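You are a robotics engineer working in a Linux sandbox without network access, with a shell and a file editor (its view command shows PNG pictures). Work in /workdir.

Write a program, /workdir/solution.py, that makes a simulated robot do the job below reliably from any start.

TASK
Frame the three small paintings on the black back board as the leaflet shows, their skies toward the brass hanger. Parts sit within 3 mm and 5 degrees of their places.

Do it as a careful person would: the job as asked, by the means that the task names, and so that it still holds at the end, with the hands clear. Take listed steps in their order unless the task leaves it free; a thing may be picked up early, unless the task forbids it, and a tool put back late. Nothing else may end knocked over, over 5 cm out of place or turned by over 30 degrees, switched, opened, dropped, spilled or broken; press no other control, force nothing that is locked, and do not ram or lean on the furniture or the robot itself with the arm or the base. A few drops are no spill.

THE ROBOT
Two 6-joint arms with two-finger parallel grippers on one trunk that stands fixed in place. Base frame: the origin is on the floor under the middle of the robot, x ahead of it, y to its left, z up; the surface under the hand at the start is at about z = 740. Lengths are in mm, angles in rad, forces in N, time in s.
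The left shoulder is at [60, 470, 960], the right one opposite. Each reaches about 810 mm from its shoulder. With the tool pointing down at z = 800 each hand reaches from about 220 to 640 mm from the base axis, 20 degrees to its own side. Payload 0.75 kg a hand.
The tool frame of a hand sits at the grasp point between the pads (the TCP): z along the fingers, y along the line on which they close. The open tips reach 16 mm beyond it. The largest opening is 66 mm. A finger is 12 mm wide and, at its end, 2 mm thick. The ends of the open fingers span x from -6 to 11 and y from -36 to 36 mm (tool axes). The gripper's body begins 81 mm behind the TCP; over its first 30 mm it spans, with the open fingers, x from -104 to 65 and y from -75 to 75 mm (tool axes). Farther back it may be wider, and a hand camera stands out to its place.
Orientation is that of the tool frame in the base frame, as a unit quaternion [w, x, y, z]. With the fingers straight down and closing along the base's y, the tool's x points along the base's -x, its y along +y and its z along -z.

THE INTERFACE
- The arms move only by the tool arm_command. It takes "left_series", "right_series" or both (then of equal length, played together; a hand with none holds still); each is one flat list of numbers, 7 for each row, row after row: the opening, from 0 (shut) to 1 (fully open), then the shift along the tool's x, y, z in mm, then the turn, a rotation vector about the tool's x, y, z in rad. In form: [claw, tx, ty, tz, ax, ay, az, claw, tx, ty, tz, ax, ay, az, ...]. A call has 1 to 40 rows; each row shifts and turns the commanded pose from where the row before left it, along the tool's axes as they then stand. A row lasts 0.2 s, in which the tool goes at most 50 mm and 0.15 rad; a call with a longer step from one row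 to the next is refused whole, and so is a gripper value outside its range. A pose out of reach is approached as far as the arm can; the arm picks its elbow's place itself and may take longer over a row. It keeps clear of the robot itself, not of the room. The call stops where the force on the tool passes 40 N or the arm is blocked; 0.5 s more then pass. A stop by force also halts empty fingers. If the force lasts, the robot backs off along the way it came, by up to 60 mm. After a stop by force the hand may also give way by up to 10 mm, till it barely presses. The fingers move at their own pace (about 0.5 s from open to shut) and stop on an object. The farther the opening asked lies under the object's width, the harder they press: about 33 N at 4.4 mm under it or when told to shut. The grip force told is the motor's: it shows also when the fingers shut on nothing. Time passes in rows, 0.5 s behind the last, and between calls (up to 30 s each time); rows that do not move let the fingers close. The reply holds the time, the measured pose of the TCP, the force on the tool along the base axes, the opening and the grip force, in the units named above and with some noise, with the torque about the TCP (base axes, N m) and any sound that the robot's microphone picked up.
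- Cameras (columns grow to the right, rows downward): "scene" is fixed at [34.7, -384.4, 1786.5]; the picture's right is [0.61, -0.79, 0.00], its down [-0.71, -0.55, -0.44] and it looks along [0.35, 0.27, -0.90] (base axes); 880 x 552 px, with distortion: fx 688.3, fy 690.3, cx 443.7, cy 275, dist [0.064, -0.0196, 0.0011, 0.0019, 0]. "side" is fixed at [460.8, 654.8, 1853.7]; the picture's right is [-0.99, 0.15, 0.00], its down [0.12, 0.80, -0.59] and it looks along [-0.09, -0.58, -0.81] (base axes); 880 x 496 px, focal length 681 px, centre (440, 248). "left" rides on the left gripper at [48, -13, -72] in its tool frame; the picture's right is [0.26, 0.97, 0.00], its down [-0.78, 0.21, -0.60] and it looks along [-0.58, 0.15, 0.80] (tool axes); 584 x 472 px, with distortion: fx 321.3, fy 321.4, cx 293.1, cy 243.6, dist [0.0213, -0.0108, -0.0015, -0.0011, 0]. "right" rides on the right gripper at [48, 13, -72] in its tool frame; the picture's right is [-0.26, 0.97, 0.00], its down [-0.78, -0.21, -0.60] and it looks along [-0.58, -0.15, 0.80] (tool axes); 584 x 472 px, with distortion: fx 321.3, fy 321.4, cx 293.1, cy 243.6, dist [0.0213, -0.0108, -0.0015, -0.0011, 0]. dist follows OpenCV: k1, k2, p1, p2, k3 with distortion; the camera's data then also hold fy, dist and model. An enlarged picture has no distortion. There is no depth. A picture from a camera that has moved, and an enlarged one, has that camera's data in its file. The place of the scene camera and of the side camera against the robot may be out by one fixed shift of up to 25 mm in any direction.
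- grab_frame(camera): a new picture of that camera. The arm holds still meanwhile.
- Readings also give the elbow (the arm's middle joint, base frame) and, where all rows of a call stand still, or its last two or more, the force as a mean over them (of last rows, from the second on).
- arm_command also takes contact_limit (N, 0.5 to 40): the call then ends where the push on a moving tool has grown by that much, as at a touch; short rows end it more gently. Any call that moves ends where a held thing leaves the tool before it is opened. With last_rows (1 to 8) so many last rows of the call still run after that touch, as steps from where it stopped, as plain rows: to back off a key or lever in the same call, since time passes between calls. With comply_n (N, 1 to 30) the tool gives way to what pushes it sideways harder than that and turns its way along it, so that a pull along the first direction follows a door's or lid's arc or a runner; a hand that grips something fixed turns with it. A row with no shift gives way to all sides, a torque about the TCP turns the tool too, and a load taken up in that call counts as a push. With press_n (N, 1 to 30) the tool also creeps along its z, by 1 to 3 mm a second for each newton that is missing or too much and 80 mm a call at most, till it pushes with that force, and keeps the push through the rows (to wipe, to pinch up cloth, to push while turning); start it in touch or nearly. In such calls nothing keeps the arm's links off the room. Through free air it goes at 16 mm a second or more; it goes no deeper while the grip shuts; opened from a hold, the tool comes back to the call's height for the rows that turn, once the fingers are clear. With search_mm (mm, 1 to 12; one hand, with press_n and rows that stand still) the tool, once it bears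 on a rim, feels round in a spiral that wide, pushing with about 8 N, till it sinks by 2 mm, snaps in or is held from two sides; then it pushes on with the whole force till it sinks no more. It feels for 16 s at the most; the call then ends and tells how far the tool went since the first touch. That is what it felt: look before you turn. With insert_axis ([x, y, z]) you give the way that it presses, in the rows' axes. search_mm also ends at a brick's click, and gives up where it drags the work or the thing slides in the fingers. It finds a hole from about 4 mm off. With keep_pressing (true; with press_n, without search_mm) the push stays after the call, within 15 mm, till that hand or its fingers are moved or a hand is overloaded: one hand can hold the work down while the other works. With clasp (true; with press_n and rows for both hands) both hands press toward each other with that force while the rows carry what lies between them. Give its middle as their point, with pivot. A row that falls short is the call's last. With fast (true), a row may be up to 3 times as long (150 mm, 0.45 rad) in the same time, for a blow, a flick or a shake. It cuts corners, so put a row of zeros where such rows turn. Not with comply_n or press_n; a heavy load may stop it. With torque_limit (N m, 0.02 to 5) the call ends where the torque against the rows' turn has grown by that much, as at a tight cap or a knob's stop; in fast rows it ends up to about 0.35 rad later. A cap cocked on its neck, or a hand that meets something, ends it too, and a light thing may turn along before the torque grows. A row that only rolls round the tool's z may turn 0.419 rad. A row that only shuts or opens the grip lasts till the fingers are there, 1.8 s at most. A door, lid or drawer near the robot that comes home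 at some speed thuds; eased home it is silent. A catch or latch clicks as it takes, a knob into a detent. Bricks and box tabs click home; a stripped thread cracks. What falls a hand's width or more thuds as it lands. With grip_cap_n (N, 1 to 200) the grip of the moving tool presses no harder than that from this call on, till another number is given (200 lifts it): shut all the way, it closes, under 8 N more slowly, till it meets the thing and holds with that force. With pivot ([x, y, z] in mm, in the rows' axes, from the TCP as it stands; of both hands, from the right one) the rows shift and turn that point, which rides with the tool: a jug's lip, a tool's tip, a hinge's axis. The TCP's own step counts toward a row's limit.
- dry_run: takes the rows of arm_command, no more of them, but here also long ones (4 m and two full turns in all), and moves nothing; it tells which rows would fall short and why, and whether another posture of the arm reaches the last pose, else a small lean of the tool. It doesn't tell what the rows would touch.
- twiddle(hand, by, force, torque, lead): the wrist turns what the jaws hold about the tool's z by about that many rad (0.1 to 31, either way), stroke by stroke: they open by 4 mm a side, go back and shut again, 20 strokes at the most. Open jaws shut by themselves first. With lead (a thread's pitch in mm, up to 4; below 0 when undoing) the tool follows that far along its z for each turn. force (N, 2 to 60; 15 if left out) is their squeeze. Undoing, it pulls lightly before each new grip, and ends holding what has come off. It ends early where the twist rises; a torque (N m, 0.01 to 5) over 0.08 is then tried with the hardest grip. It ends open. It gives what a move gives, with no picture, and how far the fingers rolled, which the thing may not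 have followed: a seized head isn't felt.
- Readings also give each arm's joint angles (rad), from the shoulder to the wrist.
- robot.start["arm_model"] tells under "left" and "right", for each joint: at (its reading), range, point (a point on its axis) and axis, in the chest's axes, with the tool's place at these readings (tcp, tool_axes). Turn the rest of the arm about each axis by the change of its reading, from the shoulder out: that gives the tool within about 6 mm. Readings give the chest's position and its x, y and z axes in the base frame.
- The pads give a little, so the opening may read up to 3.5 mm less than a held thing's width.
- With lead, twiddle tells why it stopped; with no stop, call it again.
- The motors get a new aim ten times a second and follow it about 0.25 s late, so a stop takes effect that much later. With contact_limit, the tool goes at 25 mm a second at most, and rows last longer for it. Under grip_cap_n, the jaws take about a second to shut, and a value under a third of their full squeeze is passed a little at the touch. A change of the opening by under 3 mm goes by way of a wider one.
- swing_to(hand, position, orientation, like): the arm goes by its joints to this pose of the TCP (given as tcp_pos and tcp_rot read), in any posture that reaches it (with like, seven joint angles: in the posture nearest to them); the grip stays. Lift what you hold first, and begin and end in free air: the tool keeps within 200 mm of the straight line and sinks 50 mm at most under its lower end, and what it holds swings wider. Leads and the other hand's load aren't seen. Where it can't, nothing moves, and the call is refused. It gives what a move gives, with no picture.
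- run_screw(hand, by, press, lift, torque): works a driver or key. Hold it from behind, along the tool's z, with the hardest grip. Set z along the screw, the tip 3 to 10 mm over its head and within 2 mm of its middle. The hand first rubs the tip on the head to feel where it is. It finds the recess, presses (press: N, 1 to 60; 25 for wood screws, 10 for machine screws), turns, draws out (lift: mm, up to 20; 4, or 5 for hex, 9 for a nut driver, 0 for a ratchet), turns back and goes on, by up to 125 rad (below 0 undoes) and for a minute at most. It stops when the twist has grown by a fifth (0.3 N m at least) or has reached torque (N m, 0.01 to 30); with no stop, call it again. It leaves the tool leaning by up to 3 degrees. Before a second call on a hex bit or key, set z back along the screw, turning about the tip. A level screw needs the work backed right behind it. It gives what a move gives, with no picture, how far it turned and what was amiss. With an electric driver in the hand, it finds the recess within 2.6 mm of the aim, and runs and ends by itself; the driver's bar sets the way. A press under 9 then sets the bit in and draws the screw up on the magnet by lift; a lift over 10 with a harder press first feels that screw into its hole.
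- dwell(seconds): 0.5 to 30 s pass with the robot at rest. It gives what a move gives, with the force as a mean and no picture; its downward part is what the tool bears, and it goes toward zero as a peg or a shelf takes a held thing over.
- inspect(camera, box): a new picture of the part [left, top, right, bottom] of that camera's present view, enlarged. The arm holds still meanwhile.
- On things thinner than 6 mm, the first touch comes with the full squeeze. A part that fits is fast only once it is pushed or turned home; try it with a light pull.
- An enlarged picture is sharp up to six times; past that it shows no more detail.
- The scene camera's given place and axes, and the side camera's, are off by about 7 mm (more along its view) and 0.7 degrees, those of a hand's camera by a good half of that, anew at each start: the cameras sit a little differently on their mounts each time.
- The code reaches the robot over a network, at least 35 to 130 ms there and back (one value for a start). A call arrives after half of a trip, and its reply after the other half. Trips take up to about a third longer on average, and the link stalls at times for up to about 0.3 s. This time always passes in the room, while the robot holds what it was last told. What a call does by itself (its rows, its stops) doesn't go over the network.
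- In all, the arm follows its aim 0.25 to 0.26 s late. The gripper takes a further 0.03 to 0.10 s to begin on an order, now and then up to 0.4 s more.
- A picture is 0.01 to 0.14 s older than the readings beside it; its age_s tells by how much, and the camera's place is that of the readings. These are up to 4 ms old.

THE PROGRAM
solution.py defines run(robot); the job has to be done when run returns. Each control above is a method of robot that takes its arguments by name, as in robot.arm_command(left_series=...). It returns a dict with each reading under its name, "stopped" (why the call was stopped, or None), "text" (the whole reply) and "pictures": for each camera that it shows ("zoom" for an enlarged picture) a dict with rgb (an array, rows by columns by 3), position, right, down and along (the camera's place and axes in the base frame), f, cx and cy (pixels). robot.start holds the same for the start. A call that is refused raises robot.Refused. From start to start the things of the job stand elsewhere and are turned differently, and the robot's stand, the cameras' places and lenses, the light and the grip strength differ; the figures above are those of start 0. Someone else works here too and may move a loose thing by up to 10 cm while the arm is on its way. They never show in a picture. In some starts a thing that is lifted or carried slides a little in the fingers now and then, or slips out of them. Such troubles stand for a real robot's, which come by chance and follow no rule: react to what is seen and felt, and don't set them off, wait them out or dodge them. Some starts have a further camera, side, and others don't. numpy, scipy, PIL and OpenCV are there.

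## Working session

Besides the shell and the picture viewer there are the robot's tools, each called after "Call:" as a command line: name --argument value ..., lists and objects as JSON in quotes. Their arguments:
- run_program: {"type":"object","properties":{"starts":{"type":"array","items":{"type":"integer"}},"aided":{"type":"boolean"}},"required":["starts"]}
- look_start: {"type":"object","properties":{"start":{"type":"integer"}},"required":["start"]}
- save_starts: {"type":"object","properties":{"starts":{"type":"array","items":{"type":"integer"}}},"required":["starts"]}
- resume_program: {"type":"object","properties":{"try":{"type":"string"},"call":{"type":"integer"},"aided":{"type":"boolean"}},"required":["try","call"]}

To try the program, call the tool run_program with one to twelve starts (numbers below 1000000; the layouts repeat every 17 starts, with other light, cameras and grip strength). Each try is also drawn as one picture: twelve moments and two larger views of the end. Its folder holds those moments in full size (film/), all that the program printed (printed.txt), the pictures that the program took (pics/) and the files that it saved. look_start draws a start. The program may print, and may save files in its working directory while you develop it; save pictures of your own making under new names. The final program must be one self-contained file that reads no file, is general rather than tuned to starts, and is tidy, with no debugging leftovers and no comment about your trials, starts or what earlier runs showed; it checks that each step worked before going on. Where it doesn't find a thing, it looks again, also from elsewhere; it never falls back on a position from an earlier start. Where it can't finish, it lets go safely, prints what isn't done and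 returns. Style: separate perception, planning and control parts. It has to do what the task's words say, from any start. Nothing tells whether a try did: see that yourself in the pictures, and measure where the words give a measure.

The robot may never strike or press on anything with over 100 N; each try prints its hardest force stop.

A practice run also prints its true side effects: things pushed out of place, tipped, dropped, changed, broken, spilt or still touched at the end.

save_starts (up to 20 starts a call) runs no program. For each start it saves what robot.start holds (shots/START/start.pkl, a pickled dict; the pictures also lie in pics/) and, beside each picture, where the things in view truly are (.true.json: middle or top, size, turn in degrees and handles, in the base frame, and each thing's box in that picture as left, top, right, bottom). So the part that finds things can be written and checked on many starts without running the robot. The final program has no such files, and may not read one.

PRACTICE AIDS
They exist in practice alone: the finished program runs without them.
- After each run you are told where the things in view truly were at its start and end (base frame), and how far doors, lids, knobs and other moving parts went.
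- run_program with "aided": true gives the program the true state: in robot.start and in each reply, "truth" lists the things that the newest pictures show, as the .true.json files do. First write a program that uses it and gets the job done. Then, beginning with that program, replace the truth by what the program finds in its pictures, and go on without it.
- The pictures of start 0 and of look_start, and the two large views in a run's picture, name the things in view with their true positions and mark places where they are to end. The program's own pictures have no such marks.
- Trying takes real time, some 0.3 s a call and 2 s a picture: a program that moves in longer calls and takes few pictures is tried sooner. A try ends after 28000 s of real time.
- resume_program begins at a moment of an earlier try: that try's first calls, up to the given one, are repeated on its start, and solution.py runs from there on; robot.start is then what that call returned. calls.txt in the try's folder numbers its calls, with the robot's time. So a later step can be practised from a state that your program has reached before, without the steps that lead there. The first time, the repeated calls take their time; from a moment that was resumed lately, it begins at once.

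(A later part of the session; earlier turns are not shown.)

```bash
cd /workdir && cat src/00_head.py src/10_shapes.py src/15_things.py src/20_kin.py
```

```text
"""Frame the triptych: three paintings onto the back board, then the long and the short mouldings.

Sections: geometry and shapes, kinematics, perception, planning, control, the job.
Lengths are in mm and angles in rad. Poses are 4 x 4 matrices in the base frame unless named otherwise.
"""
import itertools

import cv2
import numpy as np
from scipy.fft import irfft2, next_fast_len, rfft2
from scipy.ndimage import gaussian_filter1d, maximum_filter1d
from scipy.optimize import linprog
from scipy.spatial.transform import Rotation

deg = np.radians


# ======================================================================================================
# Geometry
# ======================================================================================================

def rot(axis, angle):
    """The rotation about an axis, for one angle or an array of them."""
    c, s = np.cos(angle), np.sin(angle)
    i, j = {"x": (1, 2), "y": (2, 0), "z": (0, 1)}[axis]
    matrix = np.tile(np.eye(3), (*np.shape(angle), 1, 1))
    matrix[..., i, i], matrix[..., i, j], matrix[..., j, i], matrix[..., j, j] = c, -s, s, c
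    return matrix


def pose(position=(0, 0, 0), rotation=np.eye(3)):
    matrix = np.tile(np.eye(4), (*np.shape(position)[:-1], 1, 1))
    matrix[..., :3, 3], matrix[..., :3, :3] = position, rotation
    return matrix


def flat_pose(x, y, z, yaw):
    return pose(np.stack(np.broadcast_arrays(x, y, z), -1), rot("z", yaw))


def inverse(matrix):
    back = np.swapaxes(matrix[..., :3, :3], -1, -2)
    return pose(-(back @ matrix[..., :3, 3:])[..., 0], back)


def apply(matrix, points):
    """Points carried by a pose. With many poses, the points form a list and each pose carries all of them."""
    shift = matrix[:3, 3] if matrix.ndim == 2 else matrix[..., None, :3, 3]
    return np.asarray(points, float) @ np.swapaxes(matrix[..., :3, :3], -1, -2) + shift


def yaw_of(matrix):
    return np.arctan2(matrix[..., 1, 0] - matrix[..., 0, 1], matrix[..., 0, 0] + matrix[..., 1, 1])


def tilt_of(matrix):
    return np.arccos(np.clip(matrix[2, 2], -1, 1))


def wrap(angle):
    return (angle + np.pi) % (2 * np.pi) - np.pi


def nudged(matrix, step):
    """The pose moved by step = (shift, rotation vector), both along its own axes."""
    return matrix @ pose(step[:3], Rotation.from_rotvec(step[3:]).as_matrix())


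def difference(start, end):
    """The step that nudges start into end."""
    relative = inverse(start) @ end
    return np.r_[relative[:3, 3], Rotation.from_matrix(relative[:3, :3]).as_rotvec()]


def adjoint(matrix):
    """Turns a step along a pose's own axes into the same motion along the axes in which the pose is given."""
    turn = matrix[:3, :3]
    return np.block([[turn, np.cross(matrix[:3, 3], turn.T).T], [np.zeros((3, 3)), turn]])


def spread(shift, turn):
    """A covariance of steps from their standard deviations in mm and degrees."""
    return np.diag(np.r_[np.ones(3) * shift, deg(np.ones(3) * turn)] ** 2)


def flattened(matrix, z):
    return flat_pose(matrix[0, 3], matrix[1, 3], z, yaw_of(matrix))


def raised(matrix, height):
    return pose((0, 0, height)) @ matrix


def rectangle(x0, x1, y0, y1):
    return np.array([(x0, y0), (x1, y0), (x1, y1), (x0, y1)], float)


def ring(outline, z):
    return np.c_[outline, np.full(len(outline), float(z))]


class Solid:
    """A convex solid through stacked rings of corners, with the colours that its faces roughly show.

    The rings listed as faint lie in shade or between like colours, so their edges are not looked for.
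    """

    def __init__(self, rings, top, side=None, paint=None, faint=()):
        rings = np.array(rings, float)
        levels, count = rings.shape[:2]
        faces = [rings[0], rings[-1]]
        faces += [rings[[k, k, k + 1, k + 1], [i, (i + 1) % count, (i + 1) % count, i]]
                  for k in range(levels - 1) for i in range(count)]
        centres = np.array([face.mean(0) for face in faces])
        normals = np.array([np.cross(face, np.roll(face, -1, 0)).sum(0) for face in faces])
        normals /= np.linalg.norm(normals, axis=1, keepdims=True)
        self.corners = rings.reshape(-1, 3)
        normals *= np.sign(((centres - self.corners.mean(0)) * normals).sum(1))[:, None]
        self.normals, self.offsets = normals, (normals * centres).sum(1)
        lit = np.clip(normals[:, 2:], 0, 1)
        self.colours = lit * np.array(top) + (1 - lit) * np.array(0.5 * np.array(top) if side is None else side)
        self.paint = paint
        edges, self.edge_faces = [], []
        for k, i in itertools.product(range(levels), range(count)):
            if k not in faint:
                edges.append(rings[k, [i, (i + 1) % count]])
                below, above = 2 + (k - 1) * count + i, 2 + k * count + i
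                self.edge_faces.append((below if k else 0, above if k < levels - 1 else 1))
            if k < levels - 1:
                edges.append(rings[[k, k + 1], i])
                self.edge_faces.append((2 + k * count + (i - 1) % count, 2 + k * count + i))
        self.edges, self.edge_faces = np.array(edges), np.array(self.edge_faces)

    def cast(self, origin, rays):
        """Distance along each ray to the solid (inf for a miss) and the face that it enters."""
        slope = rays @ self.normals.T
        slope[np.abs(slope) < 1e-9] = 1e-9
        distance = (self.offsets - self.normals @ origin) / slope
        entering = np.where(slope < 0, distance, -np.inf)
        face = entering.argmax(1)
        near = entering[np.arange(len(rays)), face]
        hit = (near > 0) & (near < np.where(slope > 0, distance, np.inf).min(1))
        return np.where(hit, near, np.inf), face

    def colour_at(self, faces, points):
        colours = self.colours[faces]
        if self.paint is not None:
            colours = np.where((faces == 1)[:, None], self.paint(points), colours)
        return colours


# ======================================================================================================
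# Shapes of the things and of the fingers
# ======================================================================================================

TABLE = 740.0
TABLE_COLOUR = (150, 152, 152)
SLAB = 11.0
BLOCK_TOP = 18.3
PIN_TOP = 21.0
FINGER_TIP = 15.6


class Kind:
    """A kind of thing. Its frame sits under its middle, with x along its length."""

    def __init__(self, name, solids, half, height):
        self.name, self.solids, self.half, self.height = name, solids, np.array(half, float), height
        self.bounds = np.abs(np.concatenate([solid.corners for solid in solids])[:, :2]).max(0)


def painting(name, side, borders, colours):
    """A painting with its sky toward +x; the colours are those of its bands between the borders."""
    foot, canvas = rectangle(-48, 48, -27, 27), rectangle(-47.85, 47.85, -26.85, 26.85)

    def paint(points):
        return np.array(colours, float)[np.searchsorted(borders, points[:, 0])]

    return Kind(name, [Solid([ring(foot, 0), ring(canvas, 18)], colours[0], side, paint)], (48, 27), 18.0)


def moulding(name, half):
    """A mitred moulding with its gold lip toward +y."""
    def mitred(y0, y1):
        return np.array([(y0 + 11 - half, y0), (half - 11 - y0, y0), (half - 11 - y1, y1), (y1 + 11 - half, y1)])

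    body, lip = mitred(-10.96, 10.96), mitred(6.12, 10.38)
    return Kind(name, [Solid([ring(body, 0), ring(body, 19)], (115, 85, 75), (50, 35, 28)),
                       Solid([ring(lip, 19), ring(lip, 20.6)], (240, 205, 105), (150, 110, 35))], (half, 11), 20.6)


def back_board():
    """The board with its hanger toward +y, three blocks and eight pins."""
    slab, hanger = rectangle(-132.9, 132.9, -83.9, 83.9), rectangle(-14, 14, 83.9, 110)
    solids = [Solid([ring(slab, 1.5), ring(slab, SLAB)], (70, 68, 68), (30, 30, 30), faint=(0,)),
              Solid([ring(hanger, 2.8), ring(hanger, 5.9)], (190, 145, 50))]
    for x in (-70, 0, 70):
        foot, top = rectangle(x - 19.65, x + 19.65, -40.7, 40.7), rectangle(x - 17.85, x + 17.85, -38.9, 38.9)
        solids.append(Solid([ring(foot, SLAB), ring(foot, 15.6), ring(top, BLOCK_TOP)],
                            (235, 190, 135), (150, 110, 70), faint=(0,)))
    angles = np.arange(10) * np.pi / 5
    circle = np.c_[np.cos(angles), np.sin(angles)]
    for place, signs in itertools.product(((85, 73), (122, 42)), itertools.product((-1, 1), repeat=2)):
        centre = np.multiply(place, signs)
        solids.append(Solid([ring(centre + radius * circle, z) for radius, z in ((3, SLAB), (3, 19), (2, PIN_TOP))],
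                            (215, 170, 120), (190, 145, 100), faint=(0,)))
    return Kind("back board", solids, (133, 84), PIN_TOP)


def fingers(opening):
    """The two finger wedges in the tool's frame, then two rough solids for what the fingers' roots hide."""
    dark, solids = (35, 35, 33), []
    tip, root = rectangle(-2.35, 7.6, 0, 1.78), rectangle(-20.25, 17.78, 4.91, 24.03)
    for sign in (1, -1):
        solids.append(Solid([ring((outline + (0, opening / 2)) * (1, sign), z)
                             for outline, z in ((tip, FINGER_TIP), (root, -35))], dark, dark))
    x, z = np.array([(18, -33), (24.5, -38), (27.5, -46), (26, -55), (22, -75), (-26, -75), (-27, -50), (-19.5, -33)]).T
    for sign in (1, -1):
        solids.append(Solid([np.c_[x, np.full(len(x), sign * (opening / 2 + y)), z] for y in (5, 26)],
                            dark, dark, faint=(0, 1)))
    return solids


BOARD = back_board()
FOREST = painting("forest painting", (27, 56, 32), (12, 18, 34),
                  ((80, 148, 88), (90, 120, 135), (170, 202, 205), (150, 195, 230)))
LAKE = painting("lake painting", (23, 43, 79), (1, 18), ((100, 158, 228), (115, 132, 195), (190, 220, 250)))
FIELD = painting("field painting", (106, 86, 23), (7, 14), ((250, 220, 73), (120, 130, 160), (243, 230, 180)))
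LONG = moulding("long moulding", 131.8)
SHORT = moulding("short moulding", 82.9)
PAINTINGS = (FOREST, LAKE, FIELD)

# The leaflet's steps: each lists its parts with their places in the board's frame.
STEPS = (
    [(kind, flat_pose(x, 0, SLAB, deg(90))) for kind, x in zip(PAINTINGS, (-70, 0, 70))],
    [(LONG, flat_pose(0, -73, SLAB, 0)), (LONG, flat_pose(0, 73, SLAB, deg(180)))],
    [(SHORT, flat_pose(-122, 0, SLAB, deg(-90))), (SHORT, flat_pose(122, 0, SLAB, deg(90)))],
)

CAMERA_MOUNT = {
    "left": pose((48.2, -12.7, -73.2), Rotation.from_rotvec([-0.5441, -0.4186, 1.2652]).as_matrix()),
    "right": pose((48.4, 12.9, -72.9), Rotation.from_rotvec([-0.4477, -0.5830, 1.7601]).as_matrix()),
}

# ======================================================================================================
# Kinematics
# ======================================================================================================

SIDES = ("left", "right")
MIRROR = {"left": -1, "right": 1}
SHOULDER = {"left": np.array([60.0, 470.0, 960.0]), "right": np.array([60.0, -470.0, 960.0])}
UPPER_ARM = np.array([59.55, 0.0, 300.0])
FOREARM = 300.0
HAND = 199.75
JOINT_LOW = np.array([-3.05, -1.81, 0.23, -3.05, -1.83, -3.05])
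JOINT_HIGH = np.array([3.05, 1.22, 3.10, 3.05, 2.19, 3.05])


def chain(side, joints):
    """The points and axes of the six joints, and the tool's pose."""
    sign = MIRROR[side]
    point, turn, points, axes = SHOULDER[side], np.eye(3), [], []
    links = ((0, 0, 0), UPPER_ARM, (0, 0, FOREARM), (0, 0, 0), (0, 0, 0), (0, 0, HAND))
    for angle, axis, link in zip(joints, "zyyzyz", links):
        points.append(point)
        axes.append(sign * turn[:, 2] if axis == "z" else turn[:, 1])
        turn = turn @ rot(axis, sign * angle if axis == "z" else angle)
        point = point + turn @ link
    return np.array(points), np.array(axes), pose(point, turn)


def forward(side, joints):
    return chain(side, joints)[2]


def wrist_of(side, tool):
    return tool[..., :3, 3] - HAND * tool[..., :3, 2] - SHOULDER[side]


def joints_for(side, tool):
    """Joint angles for one pose or many, with the elbow up; stretched where a pose is out of reach."""
    sign, (x, y, z) = MIRROR[side], np.moveaxis(wrist_of(side, tool), -1, 0)
    upper, kink = np.linalg.norm(UPPER_ARM), np.arctan2(UPPER_ARM[0], UPPER_ARM[2])
    waist = np.arctan2(y, x)
    bend = np.arccos(np.clip((x * x + y * y + z * z - upper ** 2 - FOREARM ** 2) / (2 * upper * FOREARM), -1, 1))
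    lift = np.arctan2(np.hypot(x, y), z) - np.arctan2(FOREARM * np.sin(bend), upper + FOREARM * np.cos(bend))
    rest = rot("y", -lift - bend) @ rot("z", -waist) @ tool[..., :3, :3]
    return np.stack([sign * waist, lift - kink, bend + kink, sign * np.arctan2(rest[..., 1, 2], rest[..., 0, 2]),
                     np.arccos(np.clip(rest[..., 2, 2], -1, 1)),
                     sign * np.arctan2(rest[..., 2, 1], -rest[..., 2, 0])], -1)


def tool_jacobian(side, joints):
    """The tool's step, along its own axes, per radian of each joint."""
    points, axes, tool = chain(side, joints)
    return np.r_[(np.cross(axes, tool[:3, 3] - points) @ tool[:3, :3]).T, (axes @ tool[:3, :3]).T]


def sharpened(side, joints, tool):
    """Joint angles made more exact by the finer figures for the tool's pose."""
    weight = np.repeat((1 / 0.1, 1 / 0.001), 3)
    system = np.r_[weight[:, None] * tool_jacobian(side, joints), np.eye(6) / 0.002]
    miss = np.r_[weight * difference(forward(side, joints), tool), np.zeros(6)]
    return joints + np.linalg.lstsq(system, miss, rcond=None)[0]


def joints_in(reading, side):
    tool = pose(reading[side + "_tcp_pos"], Rotation.from_quat(np.roll(reading[side + "_tcp_rot"], -1)).as_matrix())
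    return sharpened(side, np.delete(np.array(reading[side + "_joint angles"], float), 2), tool)
```

```bash
cd /workdir && cat src/30_edges.py src/35_search.py src/37_table.py
```

```text
# ======================================================================================================
# Perception: pictures and the fitting of shapes to their edges
# ======================================================================================================

class Picture:
    """A picture with its camera. Pixel coordinates are those of the camera without its distortion."""

    def __init__(self, name, data):
        self.name, self.raw = name, np.asarray(data["rgb"])
        self.balance(np.ones(3))
        self.height, self.width = self.raw.shape[:2]
        self.focal = np.array([data["f"], data.get("fy", data["f"])], float)
        self.centre = np.array([data["cx"], data["cy"]], float)
        self.distortion = np.array(data.get("dist", np.zeros(5)), float)
        axes = Rotation.from_matrix(np.array([data["right"], data["down"], data["along"]], float).T)
        self.told = pose(data["position"], axes.as_matrix())

    def balance(self, gains):
        self.rgb, self.white = self.raw.astype(np.float32) * np.float32(gains), 240 * gains

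    def project(self, points):
        return points[..., :2] / np.maximum(points[..., 2:], 1e-3) * self.focal + self.centre

    def rays(self, pixels):
        return np.c_[(pixels - self.centre) / self.focal, np.ones(len(pixels))]

    def distort(self, pixels):
        k1, k2, p1, p2, k3 = self.distortion
        x, y = np.moveaxis(np.clip((pixels - self.centre) / self.focal, -1.6, 1.6), -1, 0)
        r2 = x * x + y * y
        radial = 1 + r2 * (k1 + r2 * (k2 + r2 * k3))
        bent = np.stack([x * radial + 2 * p1 * x * y + p2 * (r2 + 2 * x * x),
                         y * radial + p1 * (r2 + 2 * y * y) + 2 * p2 * x * y], -1)
        return bent * self.focal + self.centre

    def contains(self, pixels, margin=0.0):
        x, y = np.moveaxis(self.distort(pixels), -1, 0)
        return (x > margin) & (x < self.width - margin) & (y > margin) & (y < self.height - margin)

    def sample(self, pixels):
        """Colours at an array of pixels with two or more leading axes."""
        grid = (self.distort(pixels) - 0.5).astype(np.float32).reshape(pixels.shape[0], -1, 2)
        colours = cv2.remap(self.rgb, grid, None, cv2.INTER_LINEAR, borderMode=cv2.BORDER_REPLICATE)
        return colours.reshape(pixels.shape[:-1] + (3,))


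class Body:
    """Solids at a pose in a camera's frame. A cover is a body that only hides others."""

    def __init__(self, solids, at, cover=False):
        self.solids, self.at, self.cover = solids, at, cover


def cast_rays(bodies, rays):
    """For each ray from the camera: depth, body, solid, face and expected colour of what it meets first."""
    depth = np.full(len(rays), np.inf)
    owner = np.full((len(rays), 3), -1)
    colour = np.tile(np.array(TABLE_COLOUR, float), (len(rays), 1))
    for b, body in enumerate(bodies):
        origin, local = inverse(body.at)[:3, 3], rays @ body.at[:3, :3]
        for s, solid in enumerate(body.solids):
            distance, face = solid.cast(origin, local)
            nearer = np.flatnonzero(distance < depth)
            if len(nearer):
                depth[nearer] = distance[nearer]
                owner[nearer] = np.c_[np.full((len(nearer), 2), (b, s)), face[nearer]]
                colour[nearer] = solid.colour_at(face[nearer], origin + local[nearer] * distance[nearer, None])
    return depth, owner, colour


def edge_points(picture, body, spacing):
    """Points along the body's edges that face the camera: place, direction, length in px, solid and faces."""
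    eye = inverse(body.at)[:3, 3]
    found = []
    for s, solid in enumerate(body.solids):
        facing = solid.normals @ eye > solid.offsets
        chosen = facing[solid.edge_faces].any(1)
        for edge, faces in zip(solid.edges[chosen], solid.edge_faces[chosen]):
            ends = apply(body.at, edge)
            if ends[:, 2].max() < 20:
                continue
            span = np.array([0.0, 1.0])
            if ends[:, 2].min() < 20:
                span[ends[:, 2].argmin()] = (20 - ends[0, 2]) / (ends[1, 2] - ends[0, 2])
                ends = ends[0] + span[:, None] * (ends[1] - ends[0])
            chord = np.diff(picture.project(ends), axis=0)[0]
            length = np.hypot(*chord)
            if length < 1.5:
                continue
            count = int(np.ceil(length / spacing))
            along = (np.arange(count) + 0.5) / count
            along = along * ends[0, 2] / (along * ends[0, 2] + (1 - along) * ends[1, 2])
            points = edge[0] + (span[0] + along * (span[1] - span[0]))[:, None] * (edge[1] - edge[0])
            found.append(np.c_[points, np.tile([*chord / length, length / count, s, *faces], (count, 1))])
    table = np.concatenate(found) if found else np.zeros((0, 9))
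    return table[picture.contains(picture.project(apply(body.at, table[:, :3])), 4)]


def colour_metric(colours, grey=0.5):
    """Colour differences with their grey part weakened, since shadows change that part most."""
    return colours - (1 - grey) * colours.mean(-1, keepdims=True)


class EdgeSamples:
    """The visible edge points of some bodies, and how well the picture shows each one at an offset across it.

    An edge may look as in plain light, as in a glare, or, next to a shadow, agree in its hue alone.
    """

    STEP = 0.5

    def __init__(self, picture, bodies, wanted, reach, spacing=8.0):
        tables = [edge_points(picture, bodies[b], spacing) for b in wanted]
        table = np.concatenate(tables)
        body = np.repeat(wanted, [len(t) for t in tables])
        points = np.concatenate([apply(bodies[b].at, t[:, :3]) for b, t in zip(wanted, tables)])
        pixels, normal = picture.project(points), table[:, [4, 3]] * (1, -1)
        probes = pixels[:, None] + normal[:, None] * np.array([-2.5, -0.4, 0.4, 2.5])[:, None]
        depth, owner, colour = cast_rays(bodies, picture.rays(probes.reshape(-1, 2)))
        depth, owner, colour = depth.reshape(-1, 4), owner.reshape(-1, 4, 3), colour.reshape(-1, 4, 3)
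        same_body = owner[..., 0] == body[:, None]
        own = same_body & (owner[..., 1] == table[:, 6:7]) & (owner[..., 2:] == table[:, None, 7:9]).any(-1)
        hidden = ~same_body & (depth < points[:, 2:] - 3)
        expected = colour_metric(colour[:, 2] - colour[:, 1])
        wide = colour_metric(colour[:, 3] - colour[:, 0])
        contrast = np.linalg.norm(expected, axis=1)
        keep = own[:, 1:3].any(1) & ~hidden.any(1) & (contrast > 14)
        keep &= (expected * wide).sum(1) > 0.3 * contrast ** 2
        blurred = np.linalg.norm(wide - expected, axis=1)[keep] / contrast[keep]
        self.body, self.local, self.points = body[keep], table[keep, :3], points[keep]
        self.pixels, self.normal, self.solid = pixels[keep], normal[keep], table[keep, 6].astype(int)
        self.faces = table[keep, 7:9].astype(int)
        self.weight = table[keep, 5] / spacing / (1 + (3 * blurred) ** 2)
        self.clarity = np.clip((colour[keep, 1:3].mean(2).max(1) - 60) / 40, 0.1, 1)
        self.offsets = np.arange(-reach, reach + 0.01, self.STEP)
        self.match = self.exact = np.zeros((keep.sum(), len(self.offsets)))
        if keep.any():
            self.clarity[(picture.sample(probes[keep]) > picture.white).all((1, 2))] = 0.1
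            shiny = np.where(owner[..., :1] >= 0, np.minimum(1.5 * colour + 10, 255), colour)
            plain, glaring = (colours[keep, 2] - colours[keep, 1] for colours in (colour, shiny))
            change = self._change(picture, table[keep, 3:5] * table[keep, 5:6])
            for look, grey, worth in ((plain, 0.5, 1), (glaring, 0.5, 0.8), (plain, 0, 0.7)):
                self._compare(colour_metric(change, grey), colour_metric(look, grey), worth)

    def _change(self, picture, chord):
        """How the picture's colour changes at each offset across each point."""
        across = self.pixels[:, None] + self.normal[:, None] * self.offsets[:, None]
        taps = across[:, :, None] + chord[:, None, None] * np.linspace(-0.4, 0.4, 5)[:, None]
        change = gaussian_filter1d(picture.sample(taps).mean(2), 0.9 / self.STEP, axis=1, order=1, mode="nearest")
        return 4.0 / self.STEP * change * picture.contains(across, 1.5)[..., None]

    def _compare(self, change, expected, worth):
        """Note the offsets at which the change peaks in the expected way, unless a better match is close by."""
        contrast = np.maximum(np.linalg.norm(expected, axis=1, keepdims=True), 14 if worth == 1 else 30)
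        slope = (change * (expected / contrast)[:, None]).sum(-1)
        likeness = np.clip(slope / (np.linalg.norm(change, axis=-1) + 1e-6), 0, 1) ** 3
        strength = np.clip(slope - 4, 0, None) / (0.5 * contrast)
        padded = np.pad(slope, ((0, 0), (1, 1)), "edge")
        before, after = padded[:, :-2], padded[:, 2:]
        match = worth * ((slope > before) & (slope > after)) * likeness * np.tanh(strength)
        fine = np.clip(0.5 * (before - after) / np.minimum(before - 2 * slope + after, -1e-6), -0.5, 0.5)
        better = match > maximum_filter1d(self.match, 5, axis=1)
        self.match = np.where(better, match, self.match)
        self.exact = np.where(better, self.offsets + self.STEP * fine, self.exact)

    def peaks(self, count=4):
        """Offsets and qualities of the best few edges that the picture shows across each point."""
        index = np.argsort(-self.match, axis=1)[:, :count]
        return np.take_along_axis(self.exact, index, 1), np.take_along_axis(self.match, index, 1)

    def sensitivity(self, picture, frame):
        """How far each point moves across its edge, in px, per unit step of the given frame."""
        scale = self.normal * picture.focal / self.points[:, 2:]
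        push = np.c_[scale, -(scale * self.points[:, :2]).sum(1) / self.points[:, 2]] @ frame[:3, :3]
        return np.c_[push, np.cross(apply(inverse(frame), self.points), push)]


class Fit:
    """A fitted pose in the camera's frame, how far it can be trusted, and how well the edges agree with it.

    The support is the share of all edges that agree; the weakest is the lowest such share among the edges
    that fix the pose along its x or its y. A missing edge in the dark or in a glare counts for little.
    """

    def __init__(self, at, information=None, samples=None, jacobian=None):
        self.at, self.trust, self.support, self.weakest, self.count = at, np.zeros((6, 6)), 0.0, 0.0, 0.0
        self.samples = samples
        if samples is None:
            return
        weight = samples.weight * np.where(samples.agrees, 1, samples.clarity)
        self.count = float(weight @ samples.agrees)
        self.support = self.count / weight.sum()
        weights = weight[:, None] * (jacobian[:, :2] ** 2 > 0.2 * (jacobian[:, :2] ** 2).sum(1, keepdims=True))
        self.weakest = ((samples.agrees @ weights + 1) / (weights.sum(0) + 1)).min()
        floor = spread(0.12, 0.08)
        floor[:3, :3] += np.outer(*[0.003 * inverse(at)[:3, 3]] * 2)
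        self.trust = np.linalg.solve(np.eye(6) + information @ floor, information)

    def apparent_shift(self, other):
        """How far, in mm across the line of sight, the fitted edges lie from where another pose would have them."""
        here, there = apply(self.at, self.samples.local), apply(other, self.samples.local)
        shift = (here[:, :2] - there[:, :2] * here[:, 2:] / there[:, 2:]) * here[:, 2:] / np.linalg.norm(here, axis=1)[:, None]
        return np.percentile(np.abs((shift * self.samples.normal).sum(1)), 96)


def search_step(samples, jacobian, mean, covariance, reach):
    """The likeliest step by sampling: rounds of candidates, each drawn around the best of the round before."""
    generator = np.random.default_rng(0)
    rows = np.arange(len(jacobian))
    root, prior = np.linalg.cholesky(covariance), np.linalg.inv(covariance)
    elite, scale = mean[None], 1.0
    for width in np.geomspace(max(reach / 5, 1.5), 1.0, 5):
        score = gaussian_filter1d(maximum_filter1d(samples.match, int(2 * width) | 1, axis=1), 2 * width, axis=1)
        score = np.pad(score * samples.weight[:, None], ((0, 0), (1, 1)))
        noise = generator.standard_normal((1500, len(mean))) @ root.T
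        steps = np.r_[elite, elite[generator.integers(len(elite), size=len(noise))] + scale * noise]
        index = np.clip(np.rint((steps @ jacobian.T + reach) / samples.STEP).astype(int) + 1, 0, score.shape[1] - 1)
        total = score[rows, index].sum(1) - 0.25 * (((steps - mean) @ prior) * (steps - mean)).sum(1)
        elite, scale = steps[np.argsort(-total)[:25]], scale * 0.5
    return elite[0]


def refine_step(samples, jacobian, mean, covariance, step, widths):
    """Robust least squares from a starting step, with soft choices between the edges near each point."""
    offsets, quality = samples.peaks()
    prior = np.linalg.inv(covariance)
    for width in np.repeat(widths, 3):
        miss = offsets - (jacobian @ step)[:, None]
        share = quality * np.exp(-0.5 * (miss / width) ** 2)
        share /= share.sum(1, keepdims=True) + 0.08
        weight = samples.weight / max(width, 1.2) ** 2
        information = (jacobian * (weight * share.sum(1))[:, None]).T @ jacobian
        pull = jacobian.T @ (weight * (share * miss).sum(1)) + prior @ (mean - step)
        step = step + np.linalg.solve(information + prior, pull)
    miss = offsets - (jacobian @ step)[:, None]
    samples.agrees = ((np.abs(miss) < 1.5) & (quality > 0.2)).any(1)
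    samples.found = offsets[np.arange(len(miss)), (quality * np.exp(-0.5 * miss ** 2)).argmax(1)]
    return step, information


def fit_bodies(picture, bodies, wanted, frame, covariance, spacing=8.0):
    """Move the wanted bodies, as one with the given frame, onto their edges in the picture.

    The covariance is that of a step of the frame before the picture is known. The bodies stay where they fit.
    """
    carried = [inverse(frame) @ bodies[b].at for b in wanted]
    current, reach = frame, 8.0
    for stage in range(4):
        samples = EdgeSamples(picture, bodies, wanted, reach, spacing)
        if len(samples.points) < 6:
            return Fit(frame)
        jacobian, mean = samples.sensitivity(picture, current), difference(current, frame)
        if stage == 0:
            reach = float(np.clip(np.ceil(2.5 * np.sqrt(np.percentile(
                ((jacobian @ covariance) * jacobian).sum(1), 75))) + 3, 6, 60))
            samples = EdgeSamples(picture, bodies, wanted, reach, spacing)
        start = search_step(samples, jacobian, mean, covariance, reach) if stage == 0 else np.zeros(6)
        step, information = refine_step(samples, jacobian, mean, covariance, start,
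                                        ((2.5, 1.5), (2.5, 1.5, 1.0), (1.5, 1.0), (1.0, 0.7))[stage])
        current, reach = nudged(current, step), 8.0 if stage == 0 else 5.0
        for b, relative in zip(wanted, carried):
            bodies[b].at = current @ relative
    return Fit(current, information, samples, jacobian)


# ======================================================================================================
# Perception: searching a picture for things, and for the free part of the table
# ======================================================================================================

CELL = 4.0
FROM_ABOVE = inverse(pose((0, 0, 1e5), np.diag([1.0, -1, -1])))


def features(colours):
    red, green, blue = np.moveaxis(np.float32(colours) - np.float32(TABLE_COLOUR), -1, 0)
    return np.stack([(red + green + blue) / 4, red - green, 0.8 * (blue - (red + green) / 2)], -1)


def plane_points(frame, xs, ys):
    """A grid in the frame's x-y plane, with x along the columns."""
    x, y = np.meshgrid(xs, ys)
    return apply(frame, np.stack([x, y, np.zeros_like(x)], -1))


def top_view(picture, frame, xs, ys):
    """The picture as it lies on a plane given in the camera's frame, and where it shows that plane."""
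    fine = [np.stack([v - CELL / 4, v + CELL / 4], -1).ravel() for v in (xs, ys)]
    colours = cv2.resize(picture.sample(picture.project(plane_points(frame, *fine))), (len(xs), len(ys)),
                         interpolation=cv2.INTER_AREA)
    points = plane_points(frame, xs, ys)
    return colours, picture.contains(picture.project(points), 1) & (points[..., 2] > 20)


def unexplained(picture, frame, xs, ys, bodies):
    """The features of a top view, wiped out where the known bodies account for them."""
    colours, seen = top_view(picture, frame, xs, ys)
    view = features(colours) * seen[..., None]
    _, owner, expected = cast_rays(bodies, plane_points(frame, xs, ys)[seen])
    rest = 1 - np.exp(-0.5 * (np.linalg.norm(view[seen] - features(expected), axis=1) / 32) ** 4)
    covers = [b for b, body in enumerate(bodies) if body.cover]
    view[seen] *= np.where(owner[:, 0] < 0, 1, rest * ~np.isin(owner[:, 0], covers))[:, None]
    return view


def table_gains(picture, camera, bodies):
    """Gains that give the table its usual colour in this picture, or None if too little of it shows."""
    x, y = np.meshgrid(np.arange(5.0, picture.width, 10), np.arange(5.0, picture.height, 10))
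    pixels = np.c_[x.ravel(), y.ravel()]
    rays = picture.rays(pixels)
    down = rays @ camera[:3, :3].T
    spots = camera[:3, 3] + down * ((TABLE - camera[2, 3]) / np.minimum(down[:, 2:], -1e-3))
    bare = (np.abs(spots[:, 0] - 480) < 200) & (np.abs(spots[:, 1] + 120) < 480) & np.isinf(cast_rays(bodies, rays)[0])
    colours = picture.sample(pixels[:, None])[bare, 0] + 1.0
    colours = colours[(np.ptp(colours, axis=1) < 0.3 * colours.mean(1)) & (colours.mean(1) > 50)]
    return np.array(TABLE_COLOUR) / np.median(colours, 0) if len(colours) > 150 else None


def template_of(kind, load):
    """A kind's features as seen from straight above with a margin of table, less their mean, then a mask.

    The load lists the kinds that sit on it with their places.
    """
    xs, ys = (CELL / 4 * (np.arange(8 * n + 4) - 4 * n - 1.5) for n in np.ceil(kind.bounds / CELL).astype(int) + 3)
    rays = plane_points(FROM_ABOVE, xs, ys).reshape(-1, 3)
    bodies = [Body(kind.solids, FROM_ABOVE)] + [Body(part.solids, FROM_ABOVE @ place) for part, place in load]
    colours = cast_rays(bodies, rays / rays[:, 2:])[2].reshape(len(ys), len(xs), 3)
    small = cv2.resize(features(colours), (len(xs) // 4, len(ys) // 4), interpolation=cv2.INTER_AREA)
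    small = cv2.GaussianBlur(small, (0, 0), 0.6)
    return np.dstack([small - small.mean((0, 1)), np.ones(small.shape[:2], np.float32)])


def correlation(spectra, shape, template, yaw):
    """The normalised correlation of a top view with the template turned by yaw, and by yaw plus half a turn."""
    reach = int(np.hypot(*template.shape[:2]) / 2) + 1
    turn = rot("z", -yaw)[:2, :2]
    middle = (np.array(template.shape[1::-1]) - 1) / 2
    turned = cv2.warpAffine(template, np.c_[turn, middle - turn @ (reach, reach)], (2 * reach + 1,) * 2,
                            flags=cv2.INTER_LINEAR | cv2.WARP_INVERSE_MAP)
    layers = np.zeros((4, *shape), np.float32)
    index = np.arange(-reach, reach + 1)
    layers[:, index[:, None], index] = np.moveaxis(turned, -1, 0)
    own, area = rfft2(layers), turned[..., 3].sum()
    sums = irfft2(spectra * own[3], shape)
    energy = np.maximum(sums[3] - (sums[:3] ** 2).sum(0) / area, 0) + 60 * area
    products = irfft2([(spectra[:3] * own[:3].conj()).sum(0), (spectra[:3] * own[:3]).sum(0)], shape)
    return products / np.sqrt(energy * (turned[..., :3] ** 2).sum())


def candidates(picture, camera, kind, load, area, bodies):
    """The level poses in the area (x0, x1, y0, y1) at which the picture looks most like a kind, best first."""
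    xs, ys = (low - 140 + CELL * np.arange(next_fast_len(int((high - low + 280) / CELL), real=True))
              for low, high in (area[:2], area[2:]))
    view = unexplained(picture, inverse(camera) @ pose((0, 0, TABLE + 16)), xs, ys, bodies)
    shape, view = view.shape[:2], np.moveaxis(cv2.GaussianBlur(view, (0, 0), 0.5), -1, 0)
    spectra = rfft2(np.r_[view, (view ** 2).sum(0, keepdims=True)])
    inside = ((xs >= area[0]) & (xs <= area[1]))[None] & ((ys >= area[2]) & (ys <= area[3]))[:, None]
    template, turn = template_of(kind, load), deg(2.5 if kind is LONG else 5)
    scores = np.stack([correlation(spectra, shape, template, yaw) for yaw in np.arange(0, np.pi - 0.01, turn)], 1)
    scores = scores.reshape(-1, *shape)
    best = scores.max(0) * inside
    rows, columns = np.nonzero((best > 0.25) & (best >= cv2.dilate(best, np.ones((9, 9), np.uint8))))
    order = np.argsort(-best[rows, columns])
    return [flat_pose(xs[column], ys[row], TABLE, turn * scores[:, row, column].argmax())
            for row, column in zip(rows[order], columns[order])]


def likeness(picture, bodies, index, kind):
    """How well the colours on and around a body agree with its model (1 at best), and the share in view."""
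    xs, ys = (np.linspace(-half - 7, half + 7, int(np.clip(half, 14, 36))) for half in kind.bounds)
    pixels = picture.project(plane_points(bodies[index].at @ pose((0, 0, 0.8 * kind.height)), xs, ys)).reshape(-1, 2)
    _, owner, expected = cast_rays(bodies, picture.rays(pixels))
    usable = picture.contains(pixels, 1) & ~np.isin(owner[:, 0], [b for b, body in enumerate(bodies) if body.cover])
    if usable.sum() < 30:
        return 0.0, 0.0
    shown, expected = features(picture.sample(pixels[:, None])[usable, 0]), features(expected[usable])
    shown, expected = shown - shown.mean(0), expected - expected.mean(0)
    return (shown * expected).sum() / (np.linalg.norm(shown) * np.linalg.norm(expected) + 1e-6), usable.mean()

def box_distance(points, half):
    """How far points lie outside a rectangle around the origin of their frame."""
    return np.linalg.norm(np.maximum(np.abs(points[..., :2]) - half, 0), axis=-1)


def disc(radius):
    return cv2.getStructuringElement(cv2.MORPH_ELLIPSE, (2 * int(radius / CELL) + 1,) * 2)


class TableMap:
    """Where things can be laid down, and where something unknown and perhaps tall stands on the table."""

    XS, YS = np.arange(120, 960, CELL), np.arange(-900, 700, CELL)

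    def __init__(self, picture, camera, things):
        """The things are pairs of a kind and a pose; the table between them is taken to be free."""
        colours, seen = top_view(picture, inverse(camera) @ pose((0, 0, TABLE)), self.XS, self.YS)
        points = plane_points(np.eye(4), self.XS, self.YS)
        gap = np.min([box_distance(apply(inverse(at), points), kind.bounds) for kind, at in things], 0)
        between = self._hull(gap == 0)
        free = cv2.morphologyEx(np.uint8(self._plain(colours, gap) & seen | between), cv2.MORPH_OPEN, disc(22))
        labels = cv2.connectedComponents(free, connectivity=4)[1]
        free = np.isin(labels, labels[between & (free > 0)])
        rows, columns = np.nonzero(free)
        behind = np.zeros_like(free)
        behind[rows, columns], behind[rows, -1] = True, True
        tall = cv2.erode(np.uint8(self._hull(behind)), disc(30)) & ~free
        self._room, self._depth = (CELL * cv2.distanceTransform(np.uint8(mask), cv2.DIST_L2, 5) for mask in (free, tall))

    @staticmethod
    def _hull(mask):
        return cv2.fillConvexPoly(np.zeros(mask.shape, np.uint8), cv2.convexHull(cv2.findNonZero(np.uint8(mask))), 1) > 0

    @staticmethod
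    def _plain(colours, gap):
        """Where the view shows neither edges nor colour, apart from known things and small stains."""
        edges = cv2.morphologyEx(np.log(colours + 20), cv2.MORPH_GRADIENT, np.ones((3, 3), np.uint8)).max(-1)
        odd = ((edges > 0.075) | (np.ptp(colours, axis=-1) > 0.16 * colours.mean(-1))) & (gap > 20)
        _, labels, boxes, _ = cv2.connectedComponentsWithStats(np.uint8(odd))
        return ~odd | (boxes[:, 2:4].max(1) * CELL < 56)[labels]

    def _look_up(self, table, points):
        index = [np.clip(np.rint((points[..., k] - axis[0]) / CELL).astype(int), 0, len(axis) - 1)
                 for k, axis in enumerate((self.XS, self.YS))]
        return table[index[1], index[0]]

    def room(self, points):
        """The distance from points to the border of the free table."""
        return self._look_up(self._room, points)

    def intrusion(self, points):
        """How far points reach into the space of unknown things, which may lean back as a standing card does."""
        return np.maximum(self._look_up(self._depth, points) - 0.2 * (points[..., 2] - TABLE), 0)
```

```bash
cd /workdir && cat src/40_world.py src/45_eyes.py
```

```text
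# ======================================================================================================
# Perception: the belief about arms, cameras and things
# ======================================================================================================

FIXED_CAMERAS = ("scene", "side")
JOINT_ERROR = np.array([0.02, 0.015, 0.015, 0.045, 0.025, 0.07])
WOBBLE = spread(0.5, 0.12)
LIES_FLAT = spread((1.5, 1.5, 0.15), (0.05, 0.05, 1.5))
MOVED_FLAT = spread((60, 60, 0.15), (0.05, 0.05, 30))
MOVED_ANYHOW = spread((60, 60, 15), (15, 15, 30))


def corners_of(kind, z=0.0):
    return ring(rectangle(-kind.half[0], kind.half[0], -kind.half[1], kind.half[1]), z)


class Thing:
    """A thing is lost, lies loose, is held by a hand, or sits at a place on the board."""

    def __init__(self, kind):
        self.kind, self.known, self.holder, self.place = kind, False, None, None

    @property
    def loose(self):
        return self.known and self.holder is None and self.place is None


class World:
    """A Kalman filter over the arms' joint errors, the cameras' true places and the things' poses.

    Each entry has six numbers. The wobble is what an arm's joint errors leave unexplained near its present
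    posture. A held thing's pose is kept in the frame of that hand's camera.
    """

    def __init__(self):
        self.board = Thing(BOARD)
        self.parts = [Thing(kind) for step in STEPS for kind, _ in step]
        self.things = [self.board] + self.parts
        keys = self.things + list(itertools.product(("joints", "wobble"), SIDES)) + list(SIDES + FIXED_CAMERAS)
        self.rows = {key: slice(6 * i, 6 * i + 6) for i, key in enumerate(keys)}
        self.value = {key: np.eye(4) for key in keys}
        self.covariance = np.eye(6 * len(keys))
        self.read_joints, self.opening = {}, {}
        for side in SIDES:
            self.reset(("joints", side), np.zeros(6), np.diag(JOINT_ERROR ** 2))
            self.reset(("wobble", side), np.eye(4), WOBBLE)
            self.reset(side, CAMERA_MOUNT[side], spread(3.5, 0.3))
        for name in FIXED_CAMERAS:
            self.reset(name, np.eye(4), spread(16, 0.7))

    @property
    def lost(self):
        return [thing for thing in self.things if not thing.known]

    @property
    def seated(self):
        return [part for part in self.parts if part.place is not None]

    def reset(self, key, value, covariance):
        rows = self.rows[key]
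        self.covariance[rows], self.covariance[:, rows] = 0, 0
        self.value[key], self.covariance[rows, rows] = value, covariance

    def loosen(self, key, covariance):
        self.covariance[self.rows[key], self.rows[key]] += covariance

    def note_reading(self, side, joints, opening):
        """Take in an arm's reading; its wobble is forgotten as it moves."""
        key = ("wobble", side)
        kept = np.exp(-np.abs(joints - self.read_joints.get(side, joints)).max() / 0.2)
        self.covariance[self.rows[key]] *= kept
        self.covariance[:, self.rows[key]] *= kept
        self.loosen(key, (1 - kept ** 2) * WOBBLE)
        self.value[key] = nudged(np.eye(4), kept * difference(np.eye(4), self.value[key]))
        self.read_joints[side], self.opening[side] = joints, opening

    def tool(self, side):
        return forward(side, self.read_joints[side] + self.value["joints", side]) @ self.value["wobble", side]

    def joints_to_read(self, side, tool):
        """What an arm's joints read when its tool truly is at a pose."""
        return joints_for(side, tool @ inverse(self.value["wobble", side])) - self.value["joints", side]

    def camera(self, picture):
        return (self.tool(picture.name) if picture.name in SIDES else picture.told) @ self.value[picture.name]

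    def in_hand(self, thing):
        return self.value[thing.holder] @ self.value[thing]

    def pose_of(self, thing):
        if thing.holder:
            return self.tool(thing.holder) @ self.in_hand(thing)
        return self.value[thing] if thing.place is None else self.value[self.board] @ thing.place

    def misfit(self, part, place):
        """How far a part's corners lie from where they belong, at the most."""
        corners, at = corners_of(part.kind), inverse(self.pose_of(self.board) @ place) @ self.pose_of(part)
        return np.linalg.norm(apply(at, corners) - corners, axis=1).max()

    def perched(self, part):
        """Whether a loose part rests on something other than the table."""
        return part.loose and apply(self.pose_of(part), corners_of(part.kind))[:, 2].max() > TABLE + 6

    def heights(self, points, but):
        """The height of whatever lies at these points, leaving out one thing."""
        bodies = [Body(thing.kind.solids, FROM_ABOVE @ self.pose_of(thing))
                  for thing in self.things if thing.known and not thing.holder and thing is not but]
        rays = apply(FROM_ABOVE, points.reshape(-1, 3))
        return np.maximum(FROM_ABOVE[2, 3] - cast_rays(bodies, rays / rays[:, 2:])[0], TABLE).reshape(points.shape[:-1])

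    def resting(self, part, guess, eye):
        """How a part rests on the other things if, from the eye, it seems to lie on the table at the guess."""
        half, sight, at = part.kind.half - 2, eye - guess[:3, 3], guess
        foot = plane_points(np.eye(4), *(np.linspace(-h, h, int(h / 2)) for h in half)).reshape(-1, 3)
        for _ in range(3):
            under = self.heights(apply(flattened(at, TABLE), foot), part) - TABLE
            *slope, height = linprog((0, 0, 1), -np.c_[foot[:, :2], np.ones(len(foot))], -under,
                                     bounds=((-0.5, 0.5), (-0.4, 0.4), (0, None))).x
            at = pose(sight * height / sight[2]) @ guess @ pose(rotation=rot("y", -slope[0]) @ rot("x", slope[1]))
        return at

    def lay(self, thing, at, covariance):
        thing.known, thing.holder, thing.place = True, None, None
        self.reset(thing, at, covariance)

    def hold(self, thing, side, in_hand, covariance):
        thing.known, thing.holder, thing.place = True, side, None
        self.reset(thing, inverse(self.value[side]) @ in_hand, covariance)

    def expect(self, picture, thing):
        """The thing's pose in the picture's camera, and how a step of that pose follows from the entries."""
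        name, camera = picture.name, self.camera(picture)
        at = inverse(camera) @ self.pose_of(thing)
        slope = np.zeros((6, len(self.covariance)))
        slope[:, self.rows[thing]] = np.eye(6)
        if thing.holder != name:
            slope[:, self.rows[name]] = -adjoint(inverse(at))
            if name in SIDES:
                by_tool = -adjoint(inverse(self.value[name] @ at))
                slope[:, self.rows["wobble", name]] = by_tool
                slope[:, self.rows["joints", name]] = by_tool @ tool_jacobian(
                    name, self.read_joints[name] + self.value["joints", name])
        return at, slope

    def doubt(self, picture, thing):
        slope = self.expect(picture, thing)[1]
        return slope @ self.covariance @ slope.T

    def surprise(self, picture, thing, fit):
        """The squared number of standard deviations between a fit and what was expected."""
        miss = difference(self.expect(picture, thing)[0], fit.at)
        return miss @ np.linalg.solve(np.eye(6) + fit.trust @ self.doubt(picture, thing), fit.trust @ miss)

    def absorb(self, expectation, fit):
        """Update all entries by a fit; the expectation is a function that gives a pose and its slope."""
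        before, change = dict(self.value), np.zeros(len(self.covariance))
        for _ in range(3):
            at, slope = expectation()
            shared = self.covariance @ slope.T
            gain = shared @ np.linalg.solve(np.eye(6) + fit.trust @ slope @ shared, fit.trust)
            change = gain @ (difference(at, fit.at) + slope @ change)
            for key, rows in self.rows.items():
                old = before[key]
                self.value[key] = old + change[rows] if old.ndim == 1 else nudged(old, change[rows])
        self.covariance -= gain @ shared.T
        self.covariance = (self.covariance + self.covariance.T) / 2

WORK_AREA = (212, 830, -760, 540)
SEATED_WITHIN = 1.3


def area_around(point, half):
    return point[0] - half, point[0] + half, point[1] - half, point[1] + half


class Eyes:
    """Takes pictures, fits the things' shapes to them and passes what it finds on to the world."""

    def __init__(self, robot, world):
        self.robot, self.world = robot, world
        self.gains = {name: np.ones(3) for name in SIDES + FIXED_CAMERAS}
        self.fixed = [name for name in FIXED_CAMERAS if name in robot.start["pictures"]]
        self.tool_in_camera = {}
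        for side in SIDES:
            picture = self.prepare(Picture(side, robot.start["pictures"][side]))
            self.tool_in_camera[side] = inverse(picture.told) @ forward(side, world.read_joints[side])
            self.calibrate(picture)

    def take(self, name):
        """A new picture. That of a hand also tells where the arm has come to rest since its last reading."""
        world, picture = self.world, Picture(name, self.robot.grab_frame(camera=name)["pictures"][name])
        if name in SIDES:
            tool = picture.told @ self.tool_in_camera[name]
            world.note_reading(name, sharpened(name, world.read_joints[name], tool), world.opening[name])
        return self.prepare(picture)

    def prepare(self, picture):
        gains = table_gains(picture, self.world.camera(picture), list(self.bodies(picture).values()))
        if gains is not None:
            self.gains[picture.name] = gains
        picture.balance(self.gains[picture.name])
        return picture

    def zoom(self, picture, points):
        """An enlarged picture of some points given in the camera's frame; the same picture if they lie outside."""
        pixels = picture.distort(picture.project(points))
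        size = np.array([picture.width, picture.height])
        half = size * min(max((np.ptp(pixels, axis=0) / size).max(), 1 / 6), 1) / 2
        middle = np.clip((pixels.min(0) + pixels.max(0)) / 2, half, size - half)
        box = [float(value) for value in np.r_[np.ceil(middle - half), np.floor(middle + half)]]
        zoom = Picture(picture.name, self.robot.inspect(camera=picture.name, box=box)["pictures"]["zoom"])
        zoom.balance(self.gains[picture.name])
        return zoom

    def close_up(self, picture, kind, at, margin):
        """A picture fit for measuring a kind at a pose: a fixed camera's is enlarged, a hand's is good as it is."""
        if picture.name in SIDES:
            return picture
        x, y = kind.bounds + margin
        return self.zoom(picture, apply(at, ring(rectangle(-x, x, -y, y), 10)))

    def bodies(self, picture):
        """All known things in the camera's frame, and the fingers of the hand that bears the camera."""
        world, back = self.world, inverse(self.world.camera(picture))
        bodies = {thing: Body(thing.kind.solids, back @ world.pose_of(thing), thing.holder is not None)
                  for thing in world.things if thing.known}
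        if picture.name in SIDES:
            bodies[picture.name] = Body(fingers(world.opening[picture.name]), inverse(world.value[picture.name]), True)
        return bodies

    def load_of(self, thing):
        return self.world.seated if thing is self.world.board else []

    def fit(self, picture, thing, at, covariance):
        """Fit a thing, with what sits on it, from a starting pose; the fit also gets a likeness and a share in view."""
        bodies = self.bodies(picture)
        own = [Body(thing.kind.solids, at)] + [Body(part.kind.solids, at @ part.place) for part in self.load_of(thing)]
        everything = own + [body for key, body in bodies.items() if key is not thing and key not in self.load_of(thing)]
        fit = fit_bodies(picture, everything, list(range(len(own))), at, covariance)
        fit.likeness, fit.in_view = likeness(picture, everything, 0, thing.kind)
        return fit

    def accept(self, picture, thing, fit):
        """Take in a fit. If it is too surprising, the thing rather than the camera is held to have moved."""
        world = self.world
        for movement in (MOVED_FLAT, MOVED_ANYHOW):
            if world.surprise(picture, thing, fit) > 36:
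                world.loosen(thing, movement)
        world.absorb(lambda: world.expect(picture, thing), fit)

    def best_fit(self, picture, thing, at, covariances):
        """Fit with wider and wider covariances till the edges agree. Returns the best fit, or None if all are poor."""
        fits = []
        for covariance in covariances:
            fits.append(self.fit(picture, thing, at, covariance))
            if fits[-1].support > 0.7 and fits[-1].weakest > 0.6:
                break
        fit = max(fits, key=lambda fit: fit.support + 0.3 * fit.weakest - 0.04 * fits.index(fit))
        return fit if fit.support > 0.6 and fit.count > 12 and (fit.weakest > 0.5 or fit.likeness > 0.55) else None

    def track(self, picture, thing, widths=(spread(0.7, 0.5), spread((7, 7, 2), (2, 2, 4)))):
        """Refine a thing's pose where it is expected. Returns whether the picture shows it there."""
        at, doubt = self.world.expect(picture, thing)[0], self.world.doubt(picture, thing)
        fit = self.best_fit(picture, thing, at, [2 * doubt + width for width in widths])
        if fit:
            self.accept(picture, thing, fit)
        return fit is not None

    def in_view(self, picture, thing):
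        """The share of a thing that the picture should show."""
        bodies = self.bodies(picture)
        return likeness(picture, list(bodies.values()), list(bodies).index(thing), thing.kind)[1]

    def find(self, picture, thing, area=WORK_AREA):
        """Search a picture for a thing. Returns whether it is found."""
        world, camera = self.world, self.world.camera(picture)
        bodies = [body for key, body in self.bodies(picture).items() if key not in [thing] + self.load_of(thing)]
        load = [(part.kind, part.place) for part in self.load_of(thing)]
        guesses = [guess for guess in candidates(picture, camera, thing.kind, load, area, bodies)
                   if not self.is_double(thing, guess)]
        for guess in guesses[:6]:
            rest = guess if thing is world.board else world.resting(thing, guess, camera[:3, 3])
            perched, at = rest[2, 3] > TABLE + 1, inverse(camera) @ rest
            close = self.close_up(picture, thing.kind, at, 25)
            tilt = (12, 3) if perched else (0.8, 0.8) if picture.name in FIXED_CAMERAS else (2, 2)
            fits = [self.fit(close, thing, at @ flat_pose(0, 0, 0, flip), spread((5, 5, 8), (*tilt, 2.5)))
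                    for flip in (0, np.pi)]
            fit = max(fits, key=lambda fit: fit.support * fit.weakest * fit.likeness)
            found, shown = camera @ fit.at, fit.in_view > 0.7 or fit.count > 120
            if shown and fit.support > 0.65 and fit.weakest > 0.6 and fit.likeness > 0.55 and not self.is_double(thing, found):
                if perched:
                    world.lay(thing, found, spread((30, 30, 6), (12, 4, 10)))
                elif not thing.known or abs(wrap(yaw_of(found) - yaw_of(world.pose_of(thing)))) > deg(20):
                    world.lay(thing, flattened(found, TABLE), MOVED_FLAT)
                self.accept(close, thing, fit)
                return True
        return False

    def is_double(self, thing, guess):
        """Whether a guess for a moulding lies along another moulding that is known already."""
        for other in self.world.parts:
            if other.known and other is not thing and {thing.kind, other.kind} <= {LONG, SHORT}:
                relative = inverse(self.world.pose_of(other)) @ guess
                if abs(relative[1, 0]) < 0.2 and box_distance(relative[:3, 3], other.kind.half) < 4:
                    return True
        return False

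    def check_seat(self, picture, part):
        """Measure a part against its place. If it does not sit there, it counts as loose from now on."""
        world = self.world
        wanted = world.expect(picture, world.board)[0] @ part.place
        fit = self.best_fit(picture, part, wanted, (spread((1, 1, 1.5), (1, 0.7, 0.5)), spread(4, (8, 4, 3))))
        if fit and fit.apparent_shift(wanted) < SEATED_WITHIN:
            return True
        world.lay(part, world.pose_of(part), spread(4, (8, 4, 3)))
        if fit:
            self.accept(picture, part, fit)
        return False

    def review(self, picture):
        """Check all things in a picture that should show them, and search it for those that are lost."""
        world = self.world
        for thing in [thing for thing in world.things if thing.loose]:
            close = self.close_up(picture, thing.kind, world.expect(picture, thing)[0], 25)
            thing.known = self.track(close, thing)
            if thing is world.board and thing.known:
                for part in world.seated:
                    self.check_seat(close, part)
        self.seek(picture)

    def seek(self, picture, area=WORK_AREA):
        """Search for all lost things; each one that is found makes the search for the others easier."""
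        while any([self.find(picture, thing, area) for thing in self.world.lost]):
            pass

    def calibrate(self, picture):
        """Find where a hand's camera truly sits from the outline of the fingers in its picture."""
        world, side = self.world, picture.name
        solids, at = fingers(world.opening[side]), inverse(world.value[side])
        edges = EdgeSamples(picture, [Body(solids, at)], [0], 1.0)
        inward = cast_rays([Body(solids, at)], picture.rays(edges.pixels + edges.normal))[1][:, 0] == 0
        outward, wedge = edges.normal * np.where(inward, -1, 1)[:, None], edges.solid < 2
        shift = np.zeros(3)
        for step, gap in ((2.0, 6), (0.7, 2.5)):
            shifts = shift + step * np.array(list(itertools.product(range(-6, 7), repeat=3)))
            pixels = picture.project(apply(at, edges.local[wedge] + shifts[:, None]))
            outer, inner = (picture.sample(pixels + sign * gap * outward[wedge]).mean(-1) for sign in (1, -1))
            contrast = np.tanh(3 * (outer - inner) / (outer + inner + 10)) * picture.contains(pixels, gap)
            shift = shifts[contrast.sum(1).argmax()]
        at = at @ pose(shift)
        fit = fit_bodies(picture, [Body(solids[:2], at), Body(solids[2:], at)], [0], at, spread(1.0, 0.3))
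        fit.trust = np.linalg.solve(np.eye(6) + fit.trust @ spread(0.5, 0.5), fit.trust)

        def expectation():
            slope = np.zeros((6, len(world.covariance)))
            slope[:, world.rows[side]] = -adjoint(world.value[side])
            return inverse(world.value[side]), slope

        if fit.support > 0.6:
            world.absorb(expectation, fit)
        return fit.support > 0.6
```

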